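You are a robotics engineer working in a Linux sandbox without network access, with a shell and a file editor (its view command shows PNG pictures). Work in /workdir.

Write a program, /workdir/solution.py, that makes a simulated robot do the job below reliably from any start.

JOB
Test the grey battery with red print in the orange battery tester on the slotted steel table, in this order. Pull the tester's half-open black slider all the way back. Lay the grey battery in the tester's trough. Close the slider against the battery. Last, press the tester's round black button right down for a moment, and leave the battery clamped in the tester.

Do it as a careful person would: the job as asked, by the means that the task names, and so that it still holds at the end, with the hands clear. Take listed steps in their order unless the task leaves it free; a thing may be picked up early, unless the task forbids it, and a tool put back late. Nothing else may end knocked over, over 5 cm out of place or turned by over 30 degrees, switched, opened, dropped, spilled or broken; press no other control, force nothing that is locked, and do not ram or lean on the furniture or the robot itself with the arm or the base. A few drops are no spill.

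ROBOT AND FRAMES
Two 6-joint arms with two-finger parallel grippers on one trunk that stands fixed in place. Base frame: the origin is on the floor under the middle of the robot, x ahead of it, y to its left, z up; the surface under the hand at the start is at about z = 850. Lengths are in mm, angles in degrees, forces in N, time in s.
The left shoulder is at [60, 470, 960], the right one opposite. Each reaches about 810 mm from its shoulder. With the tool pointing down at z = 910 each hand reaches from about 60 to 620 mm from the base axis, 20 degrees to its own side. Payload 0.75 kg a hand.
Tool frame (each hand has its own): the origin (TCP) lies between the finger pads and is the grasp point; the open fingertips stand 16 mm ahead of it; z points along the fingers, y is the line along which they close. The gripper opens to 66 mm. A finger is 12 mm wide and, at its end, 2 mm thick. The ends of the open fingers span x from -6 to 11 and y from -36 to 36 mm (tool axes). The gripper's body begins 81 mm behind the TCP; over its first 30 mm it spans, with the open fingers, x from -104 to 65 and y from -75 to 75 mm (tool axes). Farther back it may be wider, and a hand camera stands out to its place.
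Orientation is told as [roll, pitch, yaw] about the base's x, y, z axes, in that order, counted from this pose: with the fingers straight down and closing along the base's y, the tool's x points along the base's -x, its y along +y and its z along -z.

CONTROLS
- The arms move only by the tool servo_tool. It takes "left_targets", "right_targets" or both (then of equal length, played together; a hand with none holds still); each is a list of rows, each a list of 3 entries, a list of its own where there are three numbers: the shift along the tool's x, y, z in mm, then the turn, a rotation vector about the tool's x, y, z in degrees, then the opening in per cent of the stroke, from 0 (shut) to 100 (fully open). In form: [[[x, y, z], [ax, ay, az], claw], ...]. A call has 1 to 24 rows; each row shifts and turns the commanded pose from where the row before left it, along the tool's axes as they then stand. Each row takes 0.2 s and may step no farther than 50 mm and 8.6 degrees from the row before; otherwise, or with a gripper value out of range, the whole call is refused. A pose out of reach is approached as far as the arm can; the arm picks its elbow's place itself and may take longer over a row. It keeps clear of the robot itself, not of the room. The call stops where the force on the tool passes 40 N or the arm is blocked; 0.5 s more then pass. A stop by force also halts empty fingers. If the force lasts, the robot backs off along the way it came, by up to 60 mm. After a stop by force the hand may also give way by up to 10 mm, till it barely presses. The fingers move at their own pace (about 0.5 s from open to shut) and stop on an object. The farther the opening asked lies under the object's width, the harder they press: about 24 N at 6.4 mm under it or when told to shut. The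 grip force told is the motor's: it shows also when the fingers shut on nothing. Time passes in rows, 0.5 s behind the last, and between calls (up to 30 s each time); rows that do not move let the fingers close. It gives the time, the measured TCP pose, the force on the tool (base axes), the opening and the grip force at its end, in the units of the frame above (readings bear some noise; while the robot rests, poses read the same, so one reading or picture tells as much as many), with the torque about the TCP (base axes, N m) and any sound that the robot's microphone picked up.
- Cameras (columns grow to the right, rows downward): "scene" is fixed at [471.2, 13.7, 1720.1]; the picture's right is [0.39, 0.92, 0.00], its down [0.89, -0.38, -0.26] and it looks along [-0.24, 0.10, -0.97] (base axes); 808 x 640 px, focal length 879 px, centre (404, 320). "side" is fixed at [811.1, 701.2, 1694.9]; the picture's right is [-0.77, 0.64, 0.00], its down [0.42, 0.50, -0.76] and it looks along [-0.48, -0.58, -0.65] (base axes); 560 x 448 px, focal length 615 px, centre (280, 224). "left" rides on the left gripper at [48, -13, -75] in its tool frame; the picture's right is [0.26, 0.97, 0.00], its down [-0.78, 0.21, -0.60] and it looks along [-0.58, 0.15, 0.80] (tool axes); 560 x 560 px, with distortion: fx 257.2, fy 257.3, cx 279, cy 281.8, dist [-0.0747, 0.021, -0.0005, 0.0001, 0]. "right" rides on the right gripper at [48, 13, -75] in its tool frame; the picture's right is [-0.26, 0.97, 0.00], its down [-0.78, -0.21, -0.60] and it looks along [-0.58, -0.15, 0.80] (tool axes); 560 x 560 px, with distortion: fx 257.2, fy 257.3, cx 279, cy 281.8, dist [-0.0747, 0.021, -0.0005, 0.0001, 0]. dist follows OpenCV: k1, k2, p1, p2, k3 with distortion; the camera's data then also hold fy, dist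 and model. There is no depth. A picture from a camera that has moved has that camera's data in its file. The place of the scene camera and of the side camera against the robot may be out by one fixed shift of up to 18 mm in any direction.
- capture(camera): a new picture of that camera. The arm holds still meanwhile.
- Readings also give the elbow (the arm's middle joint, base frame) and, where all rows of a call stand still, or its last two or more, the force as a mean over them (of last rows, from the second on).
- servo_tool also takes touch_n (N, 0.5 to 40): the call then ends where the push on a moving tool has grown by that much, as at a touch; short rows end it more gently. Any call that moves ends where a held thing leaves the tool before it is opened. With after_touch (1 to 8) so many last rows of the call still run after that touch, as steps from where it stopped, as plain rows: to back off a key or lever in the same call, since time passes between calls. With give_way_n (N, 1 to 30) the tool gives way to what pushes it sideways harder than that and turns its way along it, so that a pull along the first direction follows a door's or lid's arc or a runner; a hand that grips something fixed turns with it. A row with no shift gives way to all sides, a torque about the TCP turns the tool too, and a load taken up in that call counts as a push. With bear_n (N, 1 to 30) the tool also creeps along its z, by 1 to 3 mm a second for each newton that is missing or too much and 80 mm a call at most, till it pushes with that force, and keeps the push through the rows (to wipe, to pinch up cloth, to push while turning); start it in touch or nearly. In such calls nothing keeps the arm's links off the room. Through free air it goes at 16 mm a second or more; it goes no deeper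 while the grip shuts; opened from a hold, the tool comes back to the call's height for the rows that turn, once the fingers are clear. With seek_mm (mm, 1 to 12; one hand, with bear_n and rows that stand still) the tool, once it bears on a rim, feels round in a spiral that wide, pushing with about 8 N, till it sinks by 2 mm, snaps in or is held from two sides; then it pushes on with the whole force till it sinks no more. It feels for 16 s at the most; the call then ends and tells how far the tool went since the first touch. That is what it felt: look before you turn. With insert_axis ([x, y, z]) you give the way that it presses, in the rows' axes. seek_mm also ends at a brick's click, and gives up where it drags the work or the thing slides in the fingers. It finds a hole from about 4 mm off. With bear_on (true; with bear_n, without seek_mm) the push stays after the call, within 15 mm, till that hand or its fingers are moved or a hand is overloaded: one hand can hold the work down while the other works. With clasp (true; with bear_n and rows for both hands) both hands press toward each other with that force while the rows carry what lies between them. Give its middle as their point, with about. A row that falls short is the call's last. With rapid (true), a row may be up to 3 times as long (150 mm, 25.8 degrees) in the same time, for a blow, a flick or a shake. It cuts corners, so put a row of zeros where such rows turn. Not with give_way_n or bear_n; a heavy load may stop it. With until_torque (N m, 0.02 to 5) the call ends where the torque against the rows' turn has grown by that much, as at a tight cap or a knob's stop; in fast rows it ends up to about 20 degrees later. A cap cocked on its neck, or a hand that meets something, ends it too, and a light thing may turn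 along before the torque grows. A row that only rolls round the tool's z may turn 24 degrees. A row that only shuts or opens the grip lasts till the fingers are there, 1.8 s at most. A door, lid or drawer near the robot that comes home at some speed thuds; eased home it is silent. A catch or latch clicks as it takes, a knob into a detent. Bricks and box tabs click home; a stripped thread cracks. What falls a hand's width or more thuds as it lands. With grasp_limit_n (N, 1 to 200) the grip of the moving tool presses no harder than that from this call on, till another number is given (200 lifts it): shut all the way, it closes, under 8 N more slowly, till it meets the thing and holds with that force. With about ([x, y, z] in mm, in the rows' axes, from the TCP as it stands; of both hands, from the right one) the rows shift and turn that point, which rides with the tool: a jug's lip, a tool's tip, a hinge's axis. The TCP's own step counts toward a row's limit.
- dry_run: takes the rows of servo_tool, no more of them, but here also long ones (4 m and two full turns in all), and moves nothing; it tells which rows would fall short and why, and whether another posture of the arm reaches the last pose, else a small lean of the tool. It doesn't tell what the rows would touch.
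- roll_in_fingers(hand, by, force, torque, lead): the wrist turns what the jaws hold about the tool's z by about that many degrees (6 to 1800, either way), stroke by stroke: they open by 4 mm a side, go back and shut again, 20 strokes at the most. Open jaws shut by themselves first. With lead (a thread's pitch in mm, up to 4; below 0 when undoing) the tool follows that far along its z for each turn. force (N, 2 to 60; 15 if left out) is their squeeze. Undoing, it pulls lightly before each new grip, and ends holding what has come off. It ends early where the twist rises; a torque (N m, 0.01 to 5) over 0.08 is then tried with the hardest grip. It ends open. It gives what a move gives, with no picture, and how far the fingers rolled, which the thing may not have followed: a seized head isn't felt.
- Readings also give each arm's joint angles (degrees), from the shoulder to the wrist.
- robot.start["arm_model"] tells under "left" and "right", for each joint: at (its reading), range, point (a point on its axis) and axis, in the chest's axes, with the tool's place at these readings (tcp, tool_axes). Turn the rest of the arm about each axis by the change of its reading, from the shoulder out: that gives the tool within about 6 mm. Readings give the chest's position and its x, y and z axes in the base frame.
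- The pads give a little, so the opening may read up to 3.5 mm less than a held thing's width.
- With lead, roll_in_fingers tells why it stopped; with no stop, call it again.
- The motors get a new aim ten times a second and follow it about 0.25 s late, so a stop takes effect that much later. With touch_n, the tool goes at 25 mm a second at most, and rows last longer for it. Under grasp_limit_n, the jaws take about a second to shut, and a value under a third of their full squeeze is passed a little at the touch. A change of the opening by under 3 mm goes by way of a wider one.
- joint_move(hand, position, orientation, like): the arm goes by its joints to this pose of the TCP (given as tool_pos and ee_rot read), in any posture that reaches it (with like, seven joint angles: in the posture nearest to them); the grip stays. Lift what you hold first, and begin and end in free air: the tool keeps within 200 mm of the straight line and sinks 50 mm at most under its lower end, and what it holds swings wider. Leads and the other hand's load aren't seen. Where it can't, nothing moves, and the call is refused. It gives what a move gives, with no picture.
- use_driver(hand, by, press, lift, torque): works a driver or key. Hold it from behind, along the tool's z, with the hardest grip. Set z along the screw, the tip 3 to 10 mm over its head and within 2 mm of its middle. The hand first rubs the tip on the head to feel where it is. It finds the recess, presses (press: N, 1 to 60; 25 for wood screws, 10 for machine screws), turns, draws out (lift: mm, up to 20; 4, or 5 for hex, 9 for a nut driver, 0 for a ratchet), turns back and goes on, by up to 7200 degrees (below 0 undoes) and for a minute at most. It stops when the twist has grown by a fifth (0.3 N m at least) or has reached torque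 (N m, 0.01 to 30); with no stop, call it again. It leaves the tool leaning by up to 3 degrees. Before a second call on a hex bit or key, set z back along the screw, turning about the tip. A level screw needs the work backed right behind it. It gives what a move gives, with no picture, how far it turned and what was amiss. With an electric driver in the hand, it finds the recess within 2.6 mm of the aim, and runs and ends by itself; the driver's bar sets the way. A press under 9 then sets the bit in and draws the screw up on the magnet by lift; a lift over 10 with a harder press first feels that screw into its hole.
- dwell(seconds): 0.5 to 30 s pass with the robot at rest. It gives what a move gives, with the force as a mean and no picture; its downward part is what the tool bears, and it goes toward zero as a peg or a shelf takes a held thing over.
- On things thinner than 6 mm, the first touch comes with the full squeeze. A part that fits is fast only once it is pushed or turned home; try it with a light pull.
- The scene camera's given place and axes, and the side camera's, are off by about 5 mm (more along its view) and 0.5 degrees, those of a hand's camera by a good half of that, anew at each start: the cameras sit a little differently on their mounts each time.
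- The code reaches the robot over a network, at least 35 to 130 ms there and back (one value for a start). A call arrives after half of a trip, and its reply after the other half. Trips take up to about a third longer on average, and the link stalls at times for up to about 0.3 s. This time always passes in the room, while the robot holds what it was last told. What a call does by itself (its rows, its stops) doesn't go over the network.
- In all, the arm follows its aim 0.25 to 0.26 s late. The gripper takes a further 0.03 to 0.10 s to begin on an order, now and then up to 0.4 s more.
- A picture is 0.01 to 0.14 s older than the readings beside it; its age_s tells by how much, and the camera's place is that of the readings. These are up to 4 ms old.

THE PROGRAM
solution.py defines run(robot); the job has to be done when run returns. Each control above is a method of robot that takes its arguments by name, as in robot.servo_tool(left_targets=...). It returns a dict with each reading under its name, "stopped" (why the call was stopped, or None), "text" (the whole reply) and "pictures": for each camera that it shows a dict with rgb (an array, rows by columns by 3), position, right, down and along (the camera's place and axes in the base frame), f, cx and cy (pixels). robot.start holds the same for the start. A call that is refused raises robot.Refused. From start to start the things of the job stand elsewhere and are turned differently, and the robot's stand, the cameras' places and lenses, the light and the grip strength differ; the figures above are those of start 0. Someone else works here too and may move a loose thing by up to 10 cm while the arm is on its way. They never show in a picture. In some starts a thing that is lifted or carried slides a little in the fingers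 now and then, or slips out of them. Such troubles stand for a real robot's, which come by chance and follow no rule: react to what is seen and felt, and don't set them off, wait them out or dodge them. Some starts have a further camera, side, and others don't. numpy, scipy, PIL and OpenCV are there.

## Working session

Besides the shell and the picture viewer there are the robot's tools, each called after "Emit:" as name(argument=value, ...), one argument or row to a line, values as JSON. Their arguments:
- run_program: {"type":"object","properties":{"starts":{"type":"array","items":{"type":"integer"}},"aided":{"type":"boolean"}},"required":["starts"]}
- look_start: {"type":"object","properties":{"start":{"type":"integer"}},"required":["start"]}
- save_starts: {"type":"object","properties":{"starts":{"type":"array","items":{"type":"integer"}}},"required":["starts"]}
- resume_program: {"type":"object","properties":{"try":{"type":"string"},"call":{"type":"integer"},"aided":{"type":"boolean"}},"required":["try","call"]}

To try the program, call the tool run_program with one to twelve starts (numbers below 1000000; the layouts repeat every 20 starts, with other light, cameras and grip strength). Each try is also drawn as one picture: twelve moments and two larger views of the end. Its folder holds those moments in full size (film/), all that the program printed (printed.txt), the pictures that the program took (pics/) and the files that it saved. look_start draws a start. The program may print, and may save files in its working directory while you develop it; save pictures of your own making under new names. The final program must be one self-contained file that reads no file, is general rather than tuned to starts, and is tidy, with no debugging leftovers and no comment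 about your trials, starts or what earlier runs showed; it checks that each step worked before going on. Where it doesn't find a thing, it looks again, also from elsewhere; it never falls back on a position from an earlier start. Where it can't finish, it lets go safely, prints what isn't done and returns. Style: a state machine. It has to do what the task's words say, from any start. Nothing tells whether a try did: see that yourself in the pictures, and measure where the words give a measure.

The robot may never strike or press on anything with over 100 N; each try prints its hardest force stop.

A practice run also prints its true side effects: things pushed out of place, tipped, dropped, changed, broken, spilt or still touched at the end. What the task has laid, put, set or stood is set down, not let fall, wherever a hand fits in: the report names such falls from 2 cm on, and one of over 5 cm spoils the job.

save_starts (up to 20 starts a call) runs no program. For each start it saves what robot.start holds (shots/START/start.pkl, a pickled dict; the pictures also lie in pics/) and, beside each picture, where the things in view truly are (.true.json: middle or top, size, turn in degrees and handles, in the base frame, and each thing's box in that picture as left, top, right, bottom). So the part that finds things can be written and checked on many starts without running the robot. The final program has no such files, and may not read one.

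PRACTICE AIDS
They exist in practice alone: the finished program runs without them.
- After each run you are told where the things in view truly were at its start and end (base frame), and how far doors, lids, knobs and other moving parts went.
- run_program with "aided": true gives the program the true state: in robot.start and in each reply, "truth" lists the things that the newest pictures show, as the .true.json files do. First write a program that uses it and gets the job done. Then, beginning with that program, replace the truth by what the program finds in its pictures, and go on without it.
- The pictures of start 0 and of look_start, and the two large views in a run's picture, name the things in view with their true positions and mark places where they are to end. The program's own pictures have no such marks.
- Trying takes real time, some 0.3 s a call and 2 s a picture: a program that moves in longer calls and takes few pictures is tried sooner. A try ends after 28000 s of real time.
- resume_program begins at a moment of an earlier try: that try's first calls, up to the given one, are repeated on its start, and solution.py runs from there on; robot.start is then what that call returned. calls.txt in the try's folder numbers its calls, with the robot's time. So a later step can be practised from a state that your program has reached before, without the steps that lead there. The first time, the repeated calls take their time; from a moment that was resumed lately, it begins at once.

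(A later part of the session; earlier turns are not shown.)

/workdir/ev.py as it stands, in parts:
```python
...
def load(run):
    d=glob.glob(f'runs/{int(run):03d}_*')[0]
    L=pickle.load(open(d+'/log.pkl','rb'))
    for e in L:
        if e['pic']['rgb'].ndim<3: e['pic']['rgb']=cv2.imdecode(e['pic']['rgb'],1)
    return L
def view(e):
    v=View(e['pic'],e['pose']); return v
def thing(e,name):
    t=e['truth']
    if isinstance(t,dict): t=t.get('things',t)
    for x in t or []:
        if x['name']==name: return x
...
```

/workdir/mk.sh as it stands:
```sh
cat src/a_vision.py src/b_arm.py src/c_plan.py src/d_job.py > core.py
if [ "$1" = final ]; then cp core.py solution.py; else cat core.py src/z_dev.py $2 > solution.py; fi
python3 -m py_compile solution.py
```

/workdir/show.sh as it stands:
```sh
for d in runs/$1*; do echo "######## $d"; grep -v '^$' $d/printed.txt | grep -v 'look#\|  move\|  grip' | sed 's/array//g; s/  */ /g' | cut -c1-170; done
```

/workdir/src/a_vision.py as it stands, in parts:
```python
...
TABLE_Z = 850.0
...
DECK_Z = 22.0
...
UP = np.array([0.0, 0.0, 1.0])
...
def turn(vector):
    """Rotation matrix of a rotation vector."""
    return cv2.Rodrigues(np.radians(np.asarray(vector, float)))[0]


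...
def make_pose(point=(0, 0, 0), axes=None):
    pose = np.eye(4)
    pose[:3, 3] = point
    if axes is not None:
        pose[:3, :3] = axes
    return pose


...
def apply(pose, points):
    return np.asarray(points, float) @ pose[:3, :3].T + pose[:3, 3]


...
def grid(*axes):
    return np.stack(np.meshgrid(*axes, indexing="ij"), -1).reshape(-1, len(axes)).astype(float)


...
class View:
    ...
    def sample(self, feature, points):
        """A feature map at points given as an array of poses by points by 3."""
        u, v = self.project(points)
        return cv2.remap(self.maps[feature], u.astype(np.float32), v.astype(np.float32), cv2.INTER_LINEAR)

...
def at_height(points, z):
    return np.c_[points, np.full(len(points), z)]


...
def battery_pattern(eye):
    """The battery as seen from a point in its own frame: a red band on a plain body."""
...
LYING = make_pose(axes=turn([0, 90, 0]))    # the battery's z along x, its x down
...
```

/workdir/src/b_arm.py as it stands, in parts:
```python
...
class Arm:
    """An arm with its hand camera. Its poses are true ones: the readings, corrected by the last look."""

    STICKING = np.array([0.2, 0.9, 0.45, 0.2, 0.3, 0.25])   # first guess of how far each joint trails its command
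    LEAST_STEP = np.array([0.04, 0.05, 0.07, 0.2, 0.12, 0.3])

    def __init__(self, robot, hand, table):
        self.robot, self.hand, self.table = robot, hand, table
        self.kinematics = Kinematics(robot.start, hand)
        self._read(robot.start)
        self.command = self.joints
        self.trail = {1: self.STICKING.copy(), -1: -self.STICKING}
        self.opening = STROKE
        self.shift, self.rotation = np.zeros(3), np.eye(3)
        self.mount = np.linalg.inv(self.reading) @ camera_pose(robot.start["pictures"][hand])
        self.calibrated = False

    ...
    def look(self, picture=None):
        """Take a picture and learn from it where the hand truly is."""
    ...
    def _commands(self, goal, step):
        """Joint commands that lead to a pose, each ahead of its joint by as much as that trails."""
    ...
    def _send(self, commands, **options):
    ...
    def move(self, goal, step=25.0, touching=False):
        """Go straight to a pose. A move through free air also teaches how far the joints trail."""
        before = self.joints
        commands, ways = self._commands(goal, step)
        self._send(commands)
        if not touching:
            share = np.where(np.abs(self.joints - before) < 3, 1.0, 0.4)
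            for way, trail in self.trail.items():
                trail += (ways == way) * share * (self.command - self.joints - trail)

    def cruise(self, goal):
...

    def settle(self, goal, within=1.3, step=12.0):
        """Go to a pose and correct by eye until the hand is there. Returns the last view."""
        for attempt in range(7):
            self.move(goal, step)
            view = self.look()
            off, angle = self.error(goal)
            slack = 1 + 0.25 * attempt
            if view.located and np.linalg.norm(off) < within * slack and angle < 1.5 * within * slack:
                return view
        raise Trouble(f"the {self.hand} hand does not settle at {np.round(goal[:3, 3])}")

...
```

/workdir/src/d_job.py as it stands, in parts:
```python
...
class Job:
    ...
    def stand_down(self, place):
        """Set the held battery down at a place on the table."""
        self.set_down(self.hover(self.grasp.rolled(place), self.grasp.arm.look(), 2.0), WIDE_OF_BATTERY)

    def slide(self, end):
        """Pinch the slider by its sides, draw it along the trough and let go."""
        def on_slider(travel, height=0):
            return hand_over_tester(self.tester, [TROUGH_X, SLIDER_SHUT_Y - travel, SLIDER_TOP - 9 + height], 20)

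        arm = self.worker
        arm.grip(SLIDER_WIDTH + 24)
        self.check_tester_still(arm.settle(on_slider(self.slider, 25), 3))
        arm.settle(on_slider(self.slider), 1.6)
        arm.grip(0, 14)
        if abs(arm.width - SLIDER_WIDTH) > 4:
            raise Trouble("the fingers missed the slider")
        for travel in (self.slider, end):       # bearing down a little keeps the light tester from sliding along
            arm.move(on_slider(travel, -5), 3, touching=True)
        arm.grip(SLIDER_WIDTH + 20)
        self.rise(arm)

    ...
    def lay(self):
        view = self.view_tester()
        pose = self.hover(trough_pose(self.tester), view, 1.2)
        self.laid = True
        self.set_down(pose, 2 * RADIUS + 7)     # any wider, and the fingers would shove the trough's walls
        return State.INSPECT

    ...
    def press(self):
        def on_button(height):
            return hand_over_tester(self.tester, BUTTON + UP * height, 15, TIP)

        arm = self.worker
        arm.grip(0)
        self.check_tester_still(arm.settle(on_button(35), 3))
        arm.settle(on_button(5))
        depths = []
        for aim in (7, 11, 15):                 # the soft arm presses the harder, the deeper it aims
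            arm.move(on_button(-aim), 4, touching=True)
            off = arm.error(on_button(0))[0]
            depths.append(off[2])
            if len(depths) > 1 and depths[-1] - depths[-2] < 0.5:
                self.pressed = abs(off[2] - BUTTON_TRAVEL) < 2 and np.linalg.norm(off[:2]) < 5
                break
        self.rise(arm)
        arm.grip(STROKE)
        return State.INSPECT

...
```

```bash
cd /workdir && grep -n 'look#' runs/007_start3/printed.txt | sed -n 18,28p | cut -c1-170; cat > t6.py <<'E'
import pickle,glob,numpy as np,sys
np.set_printoptions(suppress=True, linewidth=220, precision=2)
runs=[pickle.load(open(f,'rb')) for f in sorted(glob.glob('runs/*/moves.pkl'))]
ST=np.array([0.2, 0.9, 0.45, 0.2, 0.3, 0.25]); LS=np.array([0.04, 0.05, 0.07, 0.2, 0.12, 0.3])
def ev(share,common,big,dead=0):
    E=[[] for _ in range(6)]
    for M in runs:
      for h in('left','right'):
        tr={1:ST.copy(),-1:-ST.copy()}; n={1:np.zeros(6),-1:np.zeros(6)}
        for m in M:
            if m['hand']!=h or m['touching'] or m['target'] is None: continue
            d=m['target']-m['q0']; w=np.sign(d)*(np.abs(d)>LS); lag=m['c1']-m['q1']; small=np.abs(d).max()<6
            for j in range(6):
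                if w[j]:
                    e=lag[j]-tr[w[j]][j]
                    if small: E[j].append(e)
                    s=share if abs(m['q1'][j]-m['q0'][j])<3 else big
                    s=max(s,1/(n[w[j]][j]+1.5)); n[w[j]][j]+=1
                    tr[w[j]][j]+=s*e; tr[-w[j]][j]+=common*s*e
    return np.array([np.sqrt(np.mean(np.square(e))) for e in E])
for a in [(1,0,.4),(.5,0,.5),(.3,0,.3),(.15,0,.15),(.5,.5,.5),(.3,.5,.3),(.3,1,.3),(.5,1,.5),(.4,0.3,0.2)]: print(a,ev(*a))
for M in runs:
    for j in range(6):
        for w in (1,-1):
            x=[(m['c1']-m['q1'])[j] for m in M if m['hand']=='right' and not m['touching'] and w*(m['target']-m['q0'])[j]>0.5]
            print(f"{np.mean(x):5.2f}±{np.std(x):.2f}",end=' ')
        print('|',end='')
    print()
E
python3 t6.py
```

```text
67:   look#17 left ok=True jump [-0.45  0.88  0.97] 0.6 shift [-0.23 -1.82  1.66] cal True ([322.0, 129.0, 875.0], 0) 30.0
73:   look#18 left ok=True jump [-0.13 -0.43 -1.29] 0.2 shift [-0.35 -2.25  0.37] cal True ([322.0, 129.0, 875.0], 0) 30.0
75:   look#19 left ok=True jump [-0.4   0.33 -0.89] 0.2 shift [-0.76 -1.92 -0.52] cal True ([322.0, 129.0, 875.0], 0) 30.0
78:   look#20 left ok=True jump [-0.01  0.2  -0.11] 0.1 shift [-0.76 -1.72 -0.63] cal True ([411.0, 89.0, 875.0], 0) 30.0
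81:   look#21 left ok=True jump [0.49 0.49 0.29] 0.2 shift [-0.27 -1.23 -0.33] cal True ([413.0, 89.0, 875.0], 0) 30.0
87:   look#22 left ok=True jump [-0.07 -0.69  0.03] 0.3 shift [-0.34 -1.92 -0.31] cal True ([413.0, 89.0, 875.0], 0) 30.0
89:   look#23 left ok=True jump [ 0.57 -0.54 -0.42] 0.3 shift [ 0.22 -2.46 -0.72] cal True ([413.0, 89.0, 875.0], 0) 30.0
92:   look#24 right ok=True jump [-0.05  0.23 -0.47] 0.1 shift [1.73 5.61 0.27] cal True ([413.0, 89.0, 875.0], 0) 30.0
94:   look#25 right ok=True jump [-1.03 -0.02  0.17] 0.2 shift [0.7  5.59 0.44] cal True ([413.0, 89.0, 875.0], 0) 30.0
96:   look#26 right ok=True jump [-1.3  -0.27 -0.04] 0.2 shift [-0.6   5.33  0.4 ] cal True ([413.0, 89.0, 875.0], 0) 30.0
98:   look#27 right ok=True jump [-1.   -0.55 -1.  ] 0.3 shift [-1.6   4.78 -0.6 ] cal True ([413.0, 89.0, 875.0], 0) 30.0
(1, 0, 0.4) [0.12 0.4  0.35 0.29 0.26 0.37]
(0.5, 0, 0.5) [0.11 0.3  0.29 0.27 0.23 0.36]
(0.3, 0, 0.3) [0.1  0.33 0.27 0.27 0.23 0.35]
(0.15, 0, 0.15) [0.11 0.34 0.26 0.27 0.23 0.34]
(0.5, 0.5, 0.5) [0.1  0.31 0.27 0.25 0.23 0.34]
(0.3, 0.5, 0.3) [0.1  0.33 0.25 0.25 0.22 0.33]
(0.3, 1, 0.3) [0.11 0.34 0.25 0.23 0.22 0.31]
(0.5, 1, 0.5) [0.11 0.31 0.26 0.22 0.24 0.29]
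(0.4, 0.3, 0.2) [0.1  0.34 0.27 0.26 0.22 0.34]
 0.17±0.09 -0.13±0.18 | 0.63±0.20 -1.77±0.49 | 0.64±0.28 -0.13±0.30 | 0.21±0.29 -0.33±0.30 | 0.03±0.25 -0.48±0.19 | 0.27±0.33 -0.20±0.30 |
 0.18±0.15  0.02±0.19 | 0.49±0.22 -1.46±0.77 | 0.49±0.38 -0.43±0.27 | 0.16±0.28 -0.29±0.32 | 0.21±0.20 -0.35±0.22 | 0.19±0.33 -0.13±0.36 |
 0.17±0.05 -0.11±0.10 | 0.18±0.14 -1.59±0.75 | 0.58±0.24 -0.23±0.16 | 0.14±0.25 -0.28±0.26 | 0.05±0.13 -0.56±0.19 | 0.32±0.19 -0.31±0.30 |
 0.09±0.07 -0.22±0.16 | 0.37±0.12 -1.52±0.46 | 0.55±0.28 -0.29±0.24 | 0.42±0.19  0.08±0.26 |-0.02±0.21 -0.47±0.13 | 0.24±0.33 -0.37±0.32 |
```

```bash
cd /workdir && python3 - <<'E'
s=open('src/b_arm.py').read()
s=s.replace('''        before = self.joints
        commands, ways = self._commands(goal, step)
        self._send(commands)
        if not touching:
            share = np.where(np.abs(self.joints - before) < 3, 1.0, 0.4)
            for way, trail in self.trail.items():
                trail += (ways == way) * share * (self.command - self.joints - trail)
''','''        commands, ways = self._commands(goal, step)
        self._send(commands)
        if not touching:
            surprise = sum((ways == way) * (self.command - self.joints - trail) for way, trail in self.trail.items())
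            for way, trail in self.trail.items():
                trail += np.where(ways == way, 0.45, 0.25) * surprise
''')
s=s.replace('''    STICKING = np.array([0.2, 0.9, 0.45, 0.2, 0.3, 0.25])   # first guess of how far each joint trails its command
''','''    # First guess of how far each joint trails its command, as it turns up or down.
    TRAIL = {1: (0.15, 0.45, 0.55, 0.25, 0.1, 0.25), -1: (-0.15, -1.5, -0.3, -0.25, -0.45, -0.25)}
''').replace("self.trail = {1: self.STICKING.copy(), -1: -self.STICKING}","self.trail = {way: np.array(trail) for way, trail in self.TRAIL.items()}")
s=s.replace("def settle(self, goal, within=1.3, step=12.0):","def settle(self, goal, within=2.0):").replace("self.move(goal, step)\n            view","self.move(goal, 12)\n            view")
s=s.replace("angle < 1.5 * within * slack","angle < within * slack")
open('src/b_arm.py','w').write(s)
s=open('src/d_job.py').read()
s=s.replace("arm.settle(on_slider(self.slider, 25), 3)","arm.settle(on_slider(self.slider, 25), 4)").replace("arm.settle(on_slider(self.slider), 1.6)","arm.settle(on_slider(self.slider), 2.4)")
s=s.replace("arm.settle(on_button(35), 3)","arm.settle(on_button(35), 4)").replace("view, 1.2)","view, 1.6)").replace("self.grasp.arm.look(), 2.0)","self.grasp.arm.look(), 2.5)")
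open('src/d_job.py','w').write(s)
E
sh mk.sh
```

```text
(no output)
```

Emit:
run_program(
  starts=[1,2,5,8,9,10,11,12],
  aided=true,
)

```text
start 1: the program ran to its end; ended at 193 s after 143 calls; force stops 0; side effects: none; picture: runs/008_start1/film.png
truly, at the start (base frame, mm): tester contact slider middle [393.0, -55.0, 890.0], slid to 13.0 (shut 0.0, open 30.0); zinc carbon battery middle [476.0, 173.0, 875.0], turned -129.0 degrees; battery tester trough top [393.0, -17.0, 872.0], turned -90.0 degrees; battery test button middle [355.0, -65.0, 876.0], slid to -0.0 (shut 0.0, open 3.0); battery tester middle [380.0, -30.0, 874.0], turned -90.0 degrees; light meter switch middle [556.0, -282.0, 923.0], turned to -18.0 degrees (shut -18.0, open 18.0); light meter middle [595.0, -250.0, 878.0], turned -90.0 degrees; alkaline battery middle [543.0, 101.0, 879.0], turned -115.0 degrees; alkaline battery middle [543.0, 158.0, 879.0], turned -140.0 degrees; rechargeable battery middle [595.0, 99.0, 879.0], turned -65.0 degrees; rechargeable battery middle [595.0, 156.0, 879.0], turned -90.0 degrees; battery tray middle [595.0, 130.0, 858.0], turned -88.0 degrees; blackened torch bulb middle [715.0, -50.0, 869.0], turned -90.0 degrees; alkaline battery middle [647.0, 154.0, 879.0], turned -40.0 degrees
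truly, at the end (base frame, mm): tester contact slider middle [392.0, -40.0, 890.0], slid to 0.0 (shut 0.0, open 30.0); zinc carbon battery middle [395.0, -8.0, 885.0], turned -1.0 degrees; battery tester trough top [392.0, -15.0, 872.0], turned -91.0 degrees; battery test button middle [354.0, -62.0, 876.0], slid to -0.0 (shut 0.0, open 3.0); light meter switch middle [556.0, -282.0, 923.0], turned to -18.0 degrees (shut -18.0, open 18.0); light meter middle [595.0, -250.0, 878.0], turned -90.0 degrees; alkaline battery middle [543.0, 158.0, 879.0], turned -140.0 degrees; rechargeable battery middle [595.0, 156.0, 879.0], turned -90.0 degrees; alkaline battery middle [543.0, 101.0, 879.0], turned -115.0 degrees; limit switch roller lever middle [643.0, 516.0, 876.0], turned to -0.0 degrees (shut 0.0, open 9.0); battery tester middle [380.0, -28.0, 874.0], turned -91.0 degrees; battery tray middle [595.0, 130.0, 858.0], turned -88.0 degrees; rechargeable battery middle [595.0, 99.0, 879.0], turned -65.0 degrees; alkaline battery middle [647.0, 154.0, 879.0], turned -40.0 degrees; torch head middle [673.0, 577.0, 901.0], turned -90.0 degrees
truly, parts that move: tester contact slider slides from 0 (shut) to 30 (open) mm: 13 at the start, -0 to 30 on the way, 0 at the end; battery test button slides from 0 (shut) to 3 (open) mm: -0 at the start, -0 to 3 on the way, -0 at the end; light meter switch turns from -18 (shut) to 18 (open) degrees: -18 at the start, -18 to -18 on the way, -18 at the end; limit switch roller lever turns from 0 (shut) to 9 (open) degrees: -0 at the start, -0 to -0 on the way, -0 at the end

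start 2: the program ran to its end; ended at 163 s after 120 calls; force stops 0; side effects: none; picture: runs/008_start2/film.png
truly, at the start (base frame, mm): tester contact slider middle [442.0, -105.0, 890.0], slid to 13.0 (shut 0.0, open 30.0); zinc carbon battery middle [415.0, 194.0, 875.0], turned 45.0 degrees; battery tester trough top [442.0, -67.0, 872.0], turned -90.0 degrees; battery test button middle [404.0, -115.0, 876.0], slid to -0.0 (shut 0.0, open 3.0); battery tester middle [430.0, -80.0, 874.0], turned -90.0 degrees; light meter switch middle [606.0, -332.0, 923.0], turned to -18.0 degrees (shut -18.0, open 18.0); alkaline battery middle [593.0, 51.0, 879.0], turned -115.0 degrees; light meter middle [645.0, -300.0, 878.0], turned -90.0 degrees; alkaline battery middle [593.0, 108.0, 879.0], turned -140.0 degrees; rechargeable battery middle [645.0, 49.0, 879.0], turned -65.0 degrees; rechargeable battery middle [645.0, 106.0, 879.0], turned -90.0 degrees
truly, at the end (base frame, mm): tester contact slider middle [444.0, -92.0, 890.0], slid to 0.0 (shut 0.0, open 30.0); zinc carbon battery middle [441.0, -60.0, 885.0], turned 0.0 degrees; battery tester trough top [444.0, -67.0, 872.0], turned -90.0 degrees; battery test button middle [405.0, -115.0, 876.0], slid to -0.0 (shut 0.0, open 3.0); light meter switch middle [606.0, -332.0, 923.0], turned to -18.0 degrees (shut -18.0, open 18.0); battery tester middle [431.0, -80.0, 874.0], turned -90.0 degrees; light meter middle [645.0, -300.0, 878.0], turned -90.0 degrees; alkaline battery middle [593.0, 108.0, 879.0], turned -140.0 degrees
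truly, parts that move: tester contact slider slides from 0 (shut) to 30 (open) mm: 13 at the start, -0 to 30 on the way, 0 at the end; battery test button slides from 0 (shut) to 3 (open) mm: -0 at the start, -0 to 3 on the way, -0 at the end; light meter switch turns from -18 (shut) to 18 (open) degrees: -18 at the start, -18 to -18 on the way, -18 at the end; limit switch roller lever turns from 0 (shut) to 9 (open) degrees: -0 at the start, -0 to -0 on the way, -0 at the end

start 5: the program ran to its end; ended at 168 s after 121 calls; force stops 0; side effects: none; picture: runs/008_start5/film.png
truly, at the start (base frame, mm): tester contact slider middle [442.0, -55.0, 890.0], slid to 13.0 (shut 0.0, open 30.0); zinc carbon battery middle [457.0, 246.0, 875.0], turned -10.0 degrees; battery tester trough top [442.0, -17.0, 872.0], turned -90.0 degrees; battery test button middle [404.0, -65.0, 876.0], slid to -0.0 (shut 0.0, open 3.0); battery tester middle [430.0, -30.0, 874.0], turned -90.0 degrees; alkaline battery middle [593.0, 158.0, 879.0], turned -140.0 degrees; alkaline battery middle [593.0, 101.0, 879.0], turned -115.0 degrees; light meter switch middle [606.0, -282.0, 923.0], turned to -18.0 degrees (shut -18.0, open 18.0); rechargeable battery middle [645.0, 156.0, 879.0], turned -90.0 degrees; rechargeable battery middle [645.0, 99.0, 879.0], turned -65.0 degrees; battery tray middle [645.0, 130.0, 858.0], turned -88.0 degrees; light meter middle [645.0, -250.0, 878.0], turned -90.0 degrees; alkaline battery middle [697.0, 154.0, 879.0], turned -40.0 degrees
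truly, at the end (base frame, mm): tester contact slider middle [442.0, -42.0, 890.0], slid to 0.0 (shut 0.0, open 30.0); zinc carbon battery middle [443.0, -10.0, 885.0], turned 180.0 degrees; battery tester trough top [442.0, -17.0, 872.0], turned -90.0 degrees; battery test button middle [404.0, -65.0, 876.0], slid to -0.0 (shut 0.0, open 3.0); light meter switch middle [606.0, -282.0, 923.0], turned to -18.0 degrees (shut -18.0, open 18.0); light meter middle [645.0, -250.0, 878.0], turned -90.0 degrees; alkaline battery middle [593.0, 158.0, 879.0], turned -140.0 degrees; battery tester middle [429.0, -30.0, 874.0], turned -90.0 degrees; alkaline battery middle [593.0, 101.0, 879.0], turned -115.0 degrees; rechargeable battery middle [645.0, 156.0, 879.0], turned -90.0 degrees
truly, parts that move: tester contact slider slides from 0 (shut) to 30 (open) mm: 13 at the start, -0 to 30 on the way, 0 at the end; battery test button slides from 0 (shut) to 3 (open) mm: -0 at the start, -0 to 3 on the way, -0 at the end; light meter switch turns from -18 (shut) to 18 (open) degrees: -18 at the start, -18 to -18 on the way, -18 at the end; limit switch roller lever turns from 0 (shut) to 9 (open) degrees: -0 at the start, -0 to -0 on the way, -0 at the end

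start 8: the program ran to its end; ended at 131 s after 92 calls; force stops 0; side effects: none; picture: runs/008_start8/film.png
truly, at the start (base frame, mm): tester contact slider middle [393.0, -105.0, 890.0], slid to 13.0 (shut 0.0, open 30.0); zinc carbon battery middle [350.0, 88.0, 875.0], turned 42.0 degrees; battery tester trough top [393.0, -67.0, 872.0], turned -90.0 degrees; battery test button middle [355.0, -115.0, 876.0], slid to -0.0 (shut 0.0, open 3.0); light meter switch middle [556.0, -332.0, 923.0], turned to -18.0 degrees (shut -18.0, open 18.0); battery tester middle [380.0, -80.0, 874.0], turned -90.0 degrees; light meter middle [595.0, -300.0, 878.0], turned -90.0 degrees; alkaline battery middle [543.0, 51.0, 879.0], turned -115.0 degrees; alkaline battery middle [543.0, 108.0, 879.0], turned -140.0 degrees; rechargeable battery middle [595.0, 49.0, 879.0], turned -65.0 degrees; rechargeable battery middle [595.0, 106.0, 879.0], turned -90.0 degrees; battery tray middle [595.0, 80.0, 858.0], turned -88.0 degrees; alkaline battery middle [647.0, 104.0, 879.0], turned -40.0 degrees; blackened torch bulb middle [715.0, -100.0, 869.0], turned -90.0 degrees
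truly, at the end (base frame, mm): tester contact slider middle [391.0, -92.0, 890.0], slid to 0.0 (shut 0.0, open 30.0); zinc carbon battery middle [392.0, -60.0, 885.0], turned 1.0 degrees; battery tester trough top [390.0, -67.0, 872.0], turned -89.0 degrees; battery test button middle [353.0, -115.0, 876.0], slid to -0.0 (shut 0.0, open 3.0); light meter switch middle [556.0, -332.0, 923.0], turned to -18.0 degrees (shut -18.0, open 18.0); light meter middle [595.0, -300.0, 878.0], turned -90.0 degrees; battery tester middle [378.0, -80.0, 874.0], turned -89.0 degrees; alkaline battery middle [543.0, 108.0, 879.0], turned -140.0 degrees; optical fibre middle [700.0, 398.0, 910.0]; rechargeable battery middle [595.0, 106.0, 879.0], turned -90.0 degrees; sprung fixture plate middle [674.0, 595.0, 907.0], slid to -0.0 (shut 0.0, open 4.0); alkaline battery middle [543.0, 51.0, 879.0], turned -115.0 degrees
truly, parts that move: tester contact slider slides from 0 (shut) to 30 (open) mm: 13 at the start, -0 to 30 on the way, 0 at the end; battery test button slides from 0 (shut) to 3 (open) mm: -0 at the start, -0 to 3 on the way, -0 at the end; light meter switch turns from -18 (shut) to 18 (open) degrees: -18 at the start, -18 to -18 on the way, -18 at the end; sprung fixture plate slides from 0 (shut) to 4 (open) mm: -0 at the start, -0 to -0 on the way, -0 at the end; limit switch roller lever turns from 0 (shut) to 9 (open) degrees: -0 at the start, -0 to -0 on the way, -0 at the end

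start 9: the program ran to its end; ended at 173 s after 124 calls; force stops 0; side effects: none; picture: runs/008_start9/film.png
truly, at the start (base frame, mm): tester contact slider middle [443.0, -105.0, 890.0], slid to 13.0 (shut 0.0, open 30.0); zinc carbon battery middle [403.0, 131.0, 875.0], turned -36.0 degrees; battery tester trough top [443.0, -67.0, 872.0], turned -90.0 degrees; battery test button middle [405.0, -115.0, 876.0], slid to -0.0 (shut 0.0, open 3.0); battery tester middle [430.0, -80.0, 874.0], turned -90.0 degrees; light meter switch middle [606.0, -332.0, 923.0], turned to -18.0 degrees (shut -18.0, open 18.0); alkaline battery middle [593.0, 108.0, 879.0], turned -140.0 degrees; alkaline battery middle [593.0, 51.0, 879.0], turned -115.0 degrees; light meter middle [645.0, -300.0, 878.0], turned -90.0 degrees; rechargeable battery middle [645.0, 106.0, 879.0], turned -90.0 degrees; rechargeable battery middle [645.0, 49.0, 879.0], turned -65.0 degrees; battery tray middle [645.0, 80.0, 858.0], turned -88.0 degrees; alkaline battery middle [697.0, 104.0, 879.0], turned -40.0 degrees
truly, at the end (base frame, mm): tester contact slider middle [443.0, -92.0, 890.0], slid to 0.0 (shut 0.0, open 30.0); zinc carbon battery middle [445.0, -60.0, 885.0], turned 180.0 degrees; battery tester trough top [443.0, -67.0, 872.0], turned -90.0 degrees; battery test button middle [405.0, -115.0, 876.0], slid to -0.0 (shut 0.0, open 3.0); light meter switch middle [606.0, -332.0, 923.0], turned to -18.0 degrees (shut -18.0, open 18.0); battery tester middle [430.0, -80.0, 874.0], turned -90.0 degrees; light meter middle [645.0, -300.0, 878.0], turned -90.0 degrees; alkaline battery middle [593.0, 108.0, 879.0], turned -140.0 degrees; limit switch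 roller lever middle [693.0, 466.0, 876.0], turned to -0.0 degrees (shut 0.0, open 9.0)
truly, parts that move: tester contact slider slides from 0 (shut) to 30 (open) mm: 13 at the start, -0 to 30 on the way, 0 at the end; battery test button slides from 0 (shut) to 3 (open) mm: -0 at the start, -0 to 3 on the way, -0 at the end; light meter switch turns from -18 (shut) to 18 (open) degrees: -18 at the start, -18 to -18 on the way, -18 at the end; limit switch roller lever turns from 0 (shut) to 9 (open) degrees: -0 at the start, -0 to -0 on the way, -0 at the end; green torch switch slides from 0 (shut) to 7 (open) mm: 0 at the start, 0 to 0 on the way, 0 at the end

start 10: the program ran to its end; ended at 245 s after 186 calls; force stops 0; side effects: none; picture: runs/008_start10/film.png
truly, at the start (base frame, mm): tester contact slider middle [393.0, -55.0, 890.0], slid to 13.0 (shut 0.0, open 30.0); zinc carbon battery middle [309.0, 198.0, 875.0], turned 11.0 degrees; battery tester trough top [393.0, -17.0, 872.0], turned -90.0 degrees; battery test button middle [355.0, -65.0, 876.0], slid to -0.0 (shut 0.0, open 3.0); battery tester middle [380.0, -30.0, 874.0], turned -90.0 degrees; light meter switch middle [556.0, -282.0, 923.0], turned to -18.0 degrees (shut -18.0, open 18.0); alkaline battery middle [543.0, 101.0, 879.0], turned -115.0 degrees; alkaline battery middle [543.0, 158.0, 879.0], turned -140.0 degrees; light meter middle [595.0, -250.0, 878.0], turned -90.0 degrees; rechargeable battery middle [595.0, 99.0, 879.0], turned -65.0 degrees; rechargeable battery middle [595.0, 156.0, 879.0], turned -90.0 degrees; battery tray middle [595.0, 130.0, 858.0], turned -88.0 degrees; alkaline battery middle [647.0, 154.0, 879.0], turned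 -40.0 degrees
truly, at the end (base frame, mm): tester contact slider middle [394.0, -39.0, 890.0], slid to 0.0 (shut 0.0, open 30.0); zinc carbon battery middle [393.0, -7.0, 885.0], turned 180.0 degrees; battery tester trough top [394.0, -14.0, 872.0], turned -90.0 degrees; battery test button middle [356.0, -62.0, 876.0], slid to -0.0 (shut 0.0, open 3.0); light meter switch middle [556.0, -282.0, 923.0], turned to -18.0 degrees (shut -18.0, open 18.0); light meter middle [595.0, -250.0, 878.0], turned -90.0 degrees; alkaline battery middle [543.0, 158.0, 879.0], turned -140.0 degrees; limit switch roller lever middle [643.0, 516.0, 876.0], turned to -0.0 degrees (shut 0.0, open 9.0); rechargeable battery middle [595.0, 156.0, 879.0], turned -90.0 degrees; alkaline battery middle [543.0, 101.0, 879.0], turned -115.0 degrees; battery tester middle [382.0, -27.0, 874.0], turned -90.0 degrees; optical fibre middle [700.0, 448.0, 910.0]; battery tray middle [595.0, 130.0, 858.0], turned -88.0 degrees; rechargeable battery middle [595.0, 99.0, 879.0], turned -65.0 degrees; alkaline battery middle [647.0, 154.0, 879.0], turned -40.0 degrees
truly, parts that move: tester contact slider slides from 0 (shut) to 30 (open) mm: 13 at the start, -0 to 30 on the way, 0 at the end; battery test button slides from 0 (shut) to 3 (open) mm: -0 at the start, -0 to 3 on the way, -0 at the end; light meter switch turns from -18 (shut) to 18 (open) degrees: -18 at the start, -18 to -18 on the way, -18 at the end; limit switch roller lever turns from 0 (shut) to 9 (open) degrees: -0 at the start, -0 to -0 on the way, -0 at the end

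start 11: the program ran to its end; ended at 182 s after 130 calls; force stops 0; side effects: none; picture: runs/008_start11/film.png
truly, at the start (base frame, mm): tester contact slider middle [393.0, -155.0, 890.0], slid to 13.0 (shut 0.0, open 30.0); zinc carbon battery middle [483.0, 108.0, 875.0], turned -52.0 degrees; battery tester trough top [393.0, -117.0, 872.0], turned -90.0 degrees; battery test button middle [355.0, -165.0, 876.0], slid to -0.0 (shut 0.0, open 3.0); light meter switch middle [556.0, -382.0, 923.0], turned to -18.0 degrees (shut -18.0, open 18.0); light meter middle [595.0, -350.0, 878.0], turned -90.0 degrees; battery tester middle [380.0, -130.0, 874.0], turned -90.0 degrees; alkaline battery middle [543.0, 58.0, 879.0], turned -140.0 degrees; alkaline battery middle [543.0, 1.0, 879.0], turned -115.0 degrees; rechargeable battery middle [595.0, 56.0, 879.0], turned -90.0 degrees; rechargeable battery middle [595.0, -1.0, 879.0], turned -65.0 degrees; battery tray middle [595.0, 30.0, 858.0], turned -88.0 degrees; alkaline battery middle [647.0, 54.0, 879.0], turned -40.0 degrees; blackened torch bulb middle [715.0, -150.0, 869.0], turned -90.0 degrees; bulb rack middle [715.0, -130.0, 858.0], turned -90.0 degrees; torch bulb middle [715.0, -110.0, 869.0], turned -90.0 degrees
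truly, at the end (base frame, mm): tester contact slider middle [396.0, -142.0, 890.0], slid to 0.0 (shut 0.0, open 30.0); zinc carbon battery middle [398.0, -110.0, 885.0], turned -180.0 degrees; battery tester trough top [396.0, -117.0, 872.0], turned -90.0 degrees; battery test button middle [358.0, -165.0, 876.0], slid to -0.0 (shut 0.0, open 3.0); light meter switch middle [556.0, -382.0, 923.0], turned to -18.0 degrees (shut -18.0, open 18.0); battery tester middle [383.0, -130.0, 874.0], turned -90.0 degrees; light meter middle [595.0, -350.0, 878.0], turned -90.0 degrees; torch head middle [673.0, 477.0, 901.0], turned -90.0 degrees; sprung fixture plate middle [674.0, 545.0, 907.0], slid to -0.0 (shut 0.0, open 4.0); alkaline battery middle [543.0, 58.0, 879.0], turned -140.0 degrees
truly, parts that move: tester contact slider slides from 0 (shut) to 30 (open) mm: 13 at the start, -0 to 30 on the way, 0 at the end; battery test button slides from 0 (shut) to 3 (open) mm: -0 at the start, -0 to 3 on the way, -0 at the end; light meter switch turns from -18 (shut) to 18 (open) degrees: -18 at the start, -18 to -18 on the way, -18 at the end; limit switch roller lever turns from 0 (shut) to 9 (open) degrees: -0 at the start, -0 to -0 on the way, -0 at the end; sprung fixture plate slides from 0 (shut) to 4 (open) mm: -0 at the start, -0 to -0 on the way, -0 at the end; blue torch switch slides from 0 (shut) to 7 (open) mm: 0 at the start, 0 to 0 on the way, 0 at the end

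start 12: the program ran to its end; ended at 182 s after 128 calls; force stops 0; side effects: none; picture: runs/008_start12/film.png
truly, at the start (base frame, mm): tester contact slider middle [392.0, -105.0, 890.0], slid to 13.0 (shut 0.0, open 30.0); zinc carbon battery middle [343.0, 105.0, 875.0], turned -106.0 degrees; battery tester trough top [392.0, -67.0, 872.0], turned -90.0 degrees; battery test button middle [354.0, -115.0, 876.0], slid to -0.0 (shut 0.0, open 3.0); battery tester middle [380.0, -80.0, 874.0], turned -90.0 degrees; alkaline battery middle [543.0, 51.0, 879.0], turned -115.0 degrees; alkaline battery middle [543.0, 108.0, 879.0], turned -140.0 degrees; light meter switch middle [556.0, -332.0, 923.0], turned to -18.0 degrees (shut -18.0, open 18.0); rechargeable battery middle [595.0, 49.0, 879.0], turned -65.0 degrees; rechargeable battery middle [595.0, 106.0, 879.0], turned -90.0 degrees; battery tray middle [595.0, 80.0, 858.0], turned -88.0 degrees; light meter middle [595.0, -300.0, 878.0], turned -90.0 degrees; alkaline battery middle [647.0, 104.0, 879.0], turned -40.0 degrees
truly, at the end (base frame, mm): tester contact slider middle [393.0, -92.0, 890.0], slid to 0.0 (shut 0.0, open 30.0); zinc carbon battery middle [393.0, -60.0, 885.0], turned 180.0 degrees; battery tester trough top [393.0, -67.0, 872.0], turned -90.0 degrees; battery test button middle [355.0, -115.0, 876.0], slid to -0.0 (shut 0.0, open 3.0); light meter switch middle [556.0, -332.0, 923.0], turned to -18.0 degrees (shut -18.0, open 18.0); light meter middle [595.0, -300.0, 878.0], turned -90.0 degrees; battery tester middle [381.0, -80.0, 874.0], turned -90.0 degrees; limit switch roller lever middle [643.0, 465.0, 876.0], turned to -0.0 degrees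 (shut 0.0, open 9.0); alkaline battery middle [543.0, 108.0, 879.0], turned -140.0 degrees; torch head middle [673.0, 526.0, 901.0], turned -90.0 degrees; rechargeable battery middle [595.0, 106.0, 879.0], turned -90.0 degrees; alkaline battery middle [543.0, 51.0, 879.0], turned -115.0 degrees; sprung fixture plate middle [674.0, 595.0, 907.0], slid to -0.0 (shut 0.0, open 4.0)
truly, parts that move: tester contact slider slides from 0 (shut) to 30 (open) mm: 13 at the start, -0 to 30 on the way, 0 at the end; battery test button slides from 0 (shut) to 3 (open) mm: -0 at the start, -0 to 3 on the way, -0 at the end; light meter switch turns from -18 (shut) to 18 (open) degrees: -18 at the start, -18 to -18 on the way, -18 at the end; sprung fixture plate slides from 0 (shut) to 4 (open) mm: -0 at the start, -0 to -0 on the way, -0 at the end; green torch switch slides from 0 (shut) to 7 (open) mm: 0 at the start, 0 to 0 on the way, 0 at the end; red torch switch slides from 0 (shut) to 7 (open) mm: 0 at the start, 0 to 0 on the way, 0 at the end; limit switch roller lever turns from 0 (shut) to 9 (open) degrees: -0 at the start, -0 to -0 on the way, -0 at the end
```

```bash
cd /workdir && cat > summ.py <<'E'
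import sys,glob,re
ab=dict(find_tester='T',inspect='i',open_slider='O',find_battery='F',pick='P',hand_over='H',lay='L',close_slider='C',press='B',recover='r')
for pat in sys.argv[1:]:
  for d in sorted(glob.glob(f'runs/{pat}*'),key=lambda s:(s[5:8],int(s.split('start')[1].split('_')[0]))):
    t=open(d+'/printed.txt').read()
    seq=''.join(ab[m] for m in re.findall(r'^== (\w+)',t,re.M))
    F=[int(x) for x in re.findall(r'\|(\d+)\|',t)]
    plans=[(m[0][0],m[1],m[2],m[3]) for m in re.findall(r"plan \('(\w+)', (-?\d+), (-?\d+), ([\d.]+)",t)]
    held=[re.sub(r'\s+','',m) for m in re.findall(r'find_held_battery \(array\(\[(.*?)\]',t)]
    zs=sorted({round(float(h.split(',')[2])/4)*4 for h in held})
    print(d[5:],seq,'Fmax',max(F or [0]),'looks',t.count('look#'),'unloc',t.count('ok=False'),'uncal',t.count('cal False'),'heldNone',t.count('find_held_battery None'),'slide',zs,' '.join('/'.join(p) for p in plans))
    for l in t.splitlines():
        if l.startswith(('Could','Not done','Traceback')) or 'Error' in l: print('      ',l[:220])
E
python3 summ.py 007 008
```

```text
007_start0 TiOiFPHFPLiCiBir Fmax 25 looks 53 unloc 0 uncal 0 heldNone 0 slide [0, 4] l/90/-33/1.0 r/35/33/0.73
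007_start3 TiOiFPPLiCiBir Fmax 27 looks 54 unloc 0 uncal 0 heldNone 0 slide [-12] l/90/-22/1.15 r/35/28/1.21
007_start6 TiOiFPPPLiCiBir Fmax 23 looks 42 unloc 0 uncal 0 heldNone 0 slide [0] r/35/101/0.2 r/35/111/0.48 r/35/28/0.51
007_start7 TiOiFPLiCiBir Fmax 23 looks 47 unloc 0 uncal 0 heldNone 0 slide [0] r/35/24/0.64
008_start1 TiOiFPHFPPLiCiBir Fmax 26 looks 56 unloc 0 uncal 0 heldNone 0 slide [0] l/75/-35/0.83 r/35/32/0.55 r/35/19/1.3
008_start2 TiOiFPHFPLiCiBir Fmax 23 looks 45 unloc 0 uncal 0 heldNone 0 slide [-4, 0] l/75/-39/0.56 r/35/17/0.25
008_start5 TiOiFPHFPLiCiBir Fmax 27 looks 45 unloc 0 uncal 0 heldNone 0 slide [0] l/90/-30/1.04 r/35/39/0.8
008_start8 TiOiFPLiCiBir Fmax 21 looks 35 unloc 0 uncal 0 heldNone 0 slide [0] r/35/23/0.44
008_start9 TiOiFPHFPLiCiBir Fmax 23 looks 47 unloc 0 uncal 0 heldNone 0 slide [-20, -16, 0] l/75/-44/0.41 r/35/17/0.36
008_start10 TiOiFPHFPPHFPLiCiBir Fmax 29 looks 73 unloc 0 uncal 0 heldNone 0 slide [-8, 0, 4] l/90/-47/0.71 r/35/99/0.66 l/90/-41/0.86 r/35/99/0.64
008_start11 TiOiFPHFPLiCiBir Fmax 25 looks 50 unloc 0 uncal 0 heldNone 0 slide [0] l/75/-40/0.53 r/35/19/0.21
008_start12 TiOiFPHFPLiCiBir Fmax 23 looks 49 unloc 0 uncal 0 heldNone 3 slide [0] l/90/-52/0.36 r/35/22/0.32
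```

```bash
cd /workdir && cat > t7.py <<'E'
from ev import *
import sys
def yel(e):
    rgb=e['pic']['rgb'].astype(np.float32); v=view(e)
    green=rgb[...,1]; size=int(8*e['pic']['f']/max(e['pose'][2,3]-TABLE_Z,100))|1
    around=cv2.blur(cv2.morphologyEx(green,cv2.MORPH_CLOSE,np.ones((size,size))),(3,3))
    steel=(cv2.dilate(v.slot_mask,np.ones((7,7)))>0)&(green>0.85*around)&(green>70)
    white=np.median(rgb[steel],axis=0)
    r,g,b=np.moveaxis(cv2.GaussianBlur(rgb,(0,0),0.6)/white,-1,0)
    v.maps=[x.astype(np.float32) for x in (r,g,b)]
    return v,white
for d in sorted(glob.glob('runs/00[78]_*')):
    L=pickle.load(open(d+'/log.pkl','rb'))
    e=[e for e in L if e['by'][-2:]==['inspect','view_tester']][-1]; e['pic']['rgb']=cv2.imdecode(e['pic']['rgb'],1)
    v,white=yel(e); T=e['tester']; t=thing(e,'battery tester'); b=thing(e,'zinc carbon battery')
    P=make_pose(np.array(b['centre'])+np.r_[T[:2,3]-t['centre'][:2],0],T[:3,:3]@turn(UP*-90)@LYING[:3,:3])
    band=battery_pattern(apply(np.linalg.inv(P),v.eye))[0][2]; band=band[(band[:,2]>16.5)&(band[:,2]<21)&(np.abs(band[:,1])<10)]
    def stats(pts):
        r,g,b=(v.sample(k,pts[None])[0] for k in range(3)); m=r-g>0.12
        y=((g-b)/(r-g))[m]; return np.percentile(y,[3,25,50,75,97]),np.median(g[m]/r[m]).round(2)
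    deck=apply(T,at_height(np.r_[grid(np.arange(30,40),np.arange(-55,55)),grid(np.arange(-10,-3),np.arange(-55,55)),grid(np.arange(4,22),np.arange(-55,-30))],DECK_Z+1))
    print(d[5:],white,'band',*stats(apply(P,band)),'tester',*stats(deck))
E
python3 t7.py
```

```text
007_start0 [196. 208. 184.] band [-0.13 -0.05  0.01  0.04  0.07] 0.55 tester [0.33 0.39 0.42 0.44 0.49] 0.62
007_start3 [154. 179. 167.] band [-0.2  -0.06 -0.03  0.02  0.04] 0.6 tester [0.28 0.36 0.39 0.41 0.46] 0.62
007_start6 [180. 200. 184.] band [-0.42 -0.04  0.01  0.04  0.08] 0.55 tester [0.3  0.36 0.41 0.43 0.47] 0.62
007_start7 [185. 203. 181.] band [-0.27 -0.07  0.    0.04  0.06] 0.54 tester [0.33 0.39 0.43 0.45 0.49] 0.63
008_start1 [175. 182. 164.] band [-0.12 -0.1  -0.    0.03  0.05] 0.5 tester [0.29 0.35 0.4  0.43 0.46] 0.61
008_start10 [185. 201. 186.] band [-0.23 -0.03  0.01  0.04  0.06] 0.55 tester [0.33 0.39 0.42 0.44 0.49] 0.63
008_start11 [165. 179. 161.] band [-0.19 -0.08  0.02  0.04  0.19] 0.59 tester [0.33 0.37 0.42 0.44 0.49] 0.62
008_start12 [167. 176. 163.] band [-0.15 -0.07 -0.03  0.03  0.09] 0.59 tester [0.29 0.36 0.4  0.43 0.47] 0.61
008_start2 [137. 147. 132.] band [-0.14 -0.07 -0.    0.05  0.06] 0.54 tester [0.3  0.37 0.4  0.43 0.48] 0.61
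008_start5 [212. 218. 187.] band [-0.14 -0.11  0.01  0.05  0.15] 0.62 tester [0.32 0.37 0.42 0.45 0.56] 0.62
008_start8 [184. 196. 177.] band [-0.17 -0.09 -0.01  0.04  0.05] 0.53 tester [0.31 0.37 0.42 0.44 0.49] 0.63
008_start9 [184. 185. 161.] band [-0.18 -0.06  0.01  0.05  0.21] 0.61 tester [0.32 0.37 0.42 0.44 0.47] 0.61
```

```bash
cd /workdir && sh show.sh 008_start12 | sed -n 8,32p | cut -c1-150; sh show.sh 008_start10 | sed -n 8,50p | grep -v held | cut -c1-150;  sh show.sh 008_start1/ | grep -A8 -m2 find_battery$ | tail -9
```

```text
 > find_tester (([380.6 , -76.35]), 0.2) [([0.87, 0.68])]
== inspect
 > find_tester (([379.94, -78.2 ]), -0.4) [([0.94, 0.73])]
 > find_slider 29.65 []
== find_battery
 > find_tester (([370.52, -86.32]), 0.1) [([0.82, 0.48])]
 > find_tester (([370.44, -86.48]), 0.1) [([0.81, 0.32])]
 > find_battery (([343.47, 107.98, 875. ]), ([0., 0., 1.]), 0.85) [([0.85, 0.36, 0.1 , 0.19, 0. , 0.93])]
 > plan ('left', 90, -52, 0.36, ([356.29, 96.98, 875. ]))
== pick
 > find_battery (([343.55, 107.84, 875. ]), ([0., 0., 1.]), 0.98) [([0.98, 0.47, 0.11, 0.1 , 0. , 0.93])]
 > find_battery (([404.84, 103.92, 875. ]), ([0., 0., 1.]), 1.21) [([1.21, 0.69, 0.12, 0.11, 0. , 0.92])]
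 > find_battery (([424.28, 102.59, 875. ]), ([0., 0., 1.]), 1.1) [([1.1 , 0.57, 0.09, 0.11, 0. , 0.92])]
 > find_battery (([424.33, 102.52, 875. ]), ([0., 0., 1.]), 1.04) [([1.04, 0.53, 0.09, 0.13, 0. , 0.9 ])]
== hand_over
 > find_held_battery None [([1.13, 0.55, 0.05, 0.04, 0. , 0.83])]
 > find_held_battery None [([1.12, 0.54, 0.06, 0.05, 0. , 0.84])]
 > find_held_battery (([ 3.25, -0. , 1.85]), -0.7) [([1.13, 0.54, 0.05, 0.05, 0. , 0.85])]
 > find_held_battery None [([1.14, 0.55, 0.07, 0.04, 0. , 0.85])]
== find_battery
 > find_battery (([355.21, 97.63, 875. ]), ([0., 0., 1.]), 1.17) [([1.17, 0.67, 0.1 , 0.13, 0. , 0.92])]
 > plan ('right', 35, 22, 0.32, None)
== pick
 > find_battery (([355.18, 97.34, 875. ]), ([0., 0., 1.]), 1.26) [([1.26, 0.64, 0.02, 0.01, 0. , 0.93])]
 > find_battery (([355.05, 97.52, 875. ]), ([0., 0., 1.]), 1.26) [([1.26, 0.64, 0.02, 0. , 0. , 0.93])]
 > find_tester (([383.31, -31.03]), -0.8) [([0.86, 0.68])]
== inspect
 > find_tester (([382.36, -31.59]), -1.5) [([0.94, 0.72])]
 > find_slider 29.755875 []
== find_battery
 > find_tester (([393.78, -41.39]), -1.1) [([0.96, 0.57])]
 > find_tester (([393.89, -20.63]), -0.2) [([0.83, 0.28])]
 > find_battery None [([0.71, 0.16, 0.13, 0.01, 0.02, 0.93])]
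 > find_battery None [([0.74, 0.08, 0.05, 0.05, 0.01, 0.93])]
 > find_battery (([315.15, 196.12, 875. ]), ([0., 0., 1.]), 0.8) [([0.8 , 0.31, 0.1 , 0.16, 0. , 0.89])]
 > plan ('left', 90, -47, 0.71, ([312.57, 170.29, 875. ]))
== pick
 > find_battery (([306.19, 187.16, 875. ]), ([0., 0., 1.]), 1.0) [([1. , 0.4 , 0.09, 0.07, 0. , 0.97])]
 > find_battery (([306.05, 187.08, 875. ]), ([0., 0., 1.]), 1.02) [([1.02, 0.4 , 0.07, 0.05, 0. , 0.97])]
== hand_over
== find_battery
 > find_battery (([311.87, 171.85, 875. ]), ([0., 0., 1.]), 1.18) [([1.18, 0.6 , 0.06, 0.08, 0. , 0.98])]
 > plan ('right', 35, 99, 0.66, None)
== pick
 > find_battery (([322.52, 181.46, 875. ]), ([0., 0., 1.]), 1.22) [([1.22, 0.63, 0.03, 0.07, 0. , 0.94])]
 > find_battery (([304.34, 257.04, 875. ]), ([0., 0., 1.]), 1.19) [([1.19, 0.68, 0.07, 0.09, 0.01, 0.89])]
 > plan ('left', 90, -41, 0.86, ([312.57, 170.29, 875. ]))
== pick
 > find_battery (([293.98, 247.96, 875. ]), ([0., 0., 1.]), 0.96) [([0.96, 0.36, 0.08, 0.07, 0. , 0.96])]
 > find_battery (([293.97, 247.88, 875. ]), ([0., 0., 1.]), 1.03) [([1.03, 0.43, 0.08, 0.06, 0. , 0.98])]
== hand_over
== find_battery
 > find_battery (([311.57, 170.17, 875. ]), ([0., 0., 1.]), 1.18) [([1.18, 0.58, 0.05, 0.06, 0. , 0.99])]
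 > plan ('right', 35, 99, 0.64, None)
== pick
 > find_battery (([322.34, 180.14, 875. ]), ([0., 0., 1.]), 1.23) [([1.23, 0.64, 0.05, 0.06, 0. , 0.95])]
 > find_battery (([322.67, 180.09, 875. ]), ([0., 0., 1.]), 1.24) [([1.24, 0.63, 0.03, 0.06, 0. , 0.94])]
== lay
 > find_tester (([382.33, -31.74]), -1.6) [([0.67, 0.54])]grep: runs/008_start1/calls.txt/printed.txt: Not a directory
grep: runs/008_start1/film/printed.txt: No such file or directory
grep: runs/008_start1/film.png/printed.txt: Not a directory
grep: runs/008_start1/log.pkl/printed.txt: Not a directory
grep: runs/008_start1/moves.pkl/printed.txt: Not a directory
grep: runs/008_start1/pics/printed.txt: No such file or directory
grep: runs/008_start1/printed.txt/printed.txt: Not a directory
grep: runs/008_start1/solution.py/printed.txt: Not a directory
```

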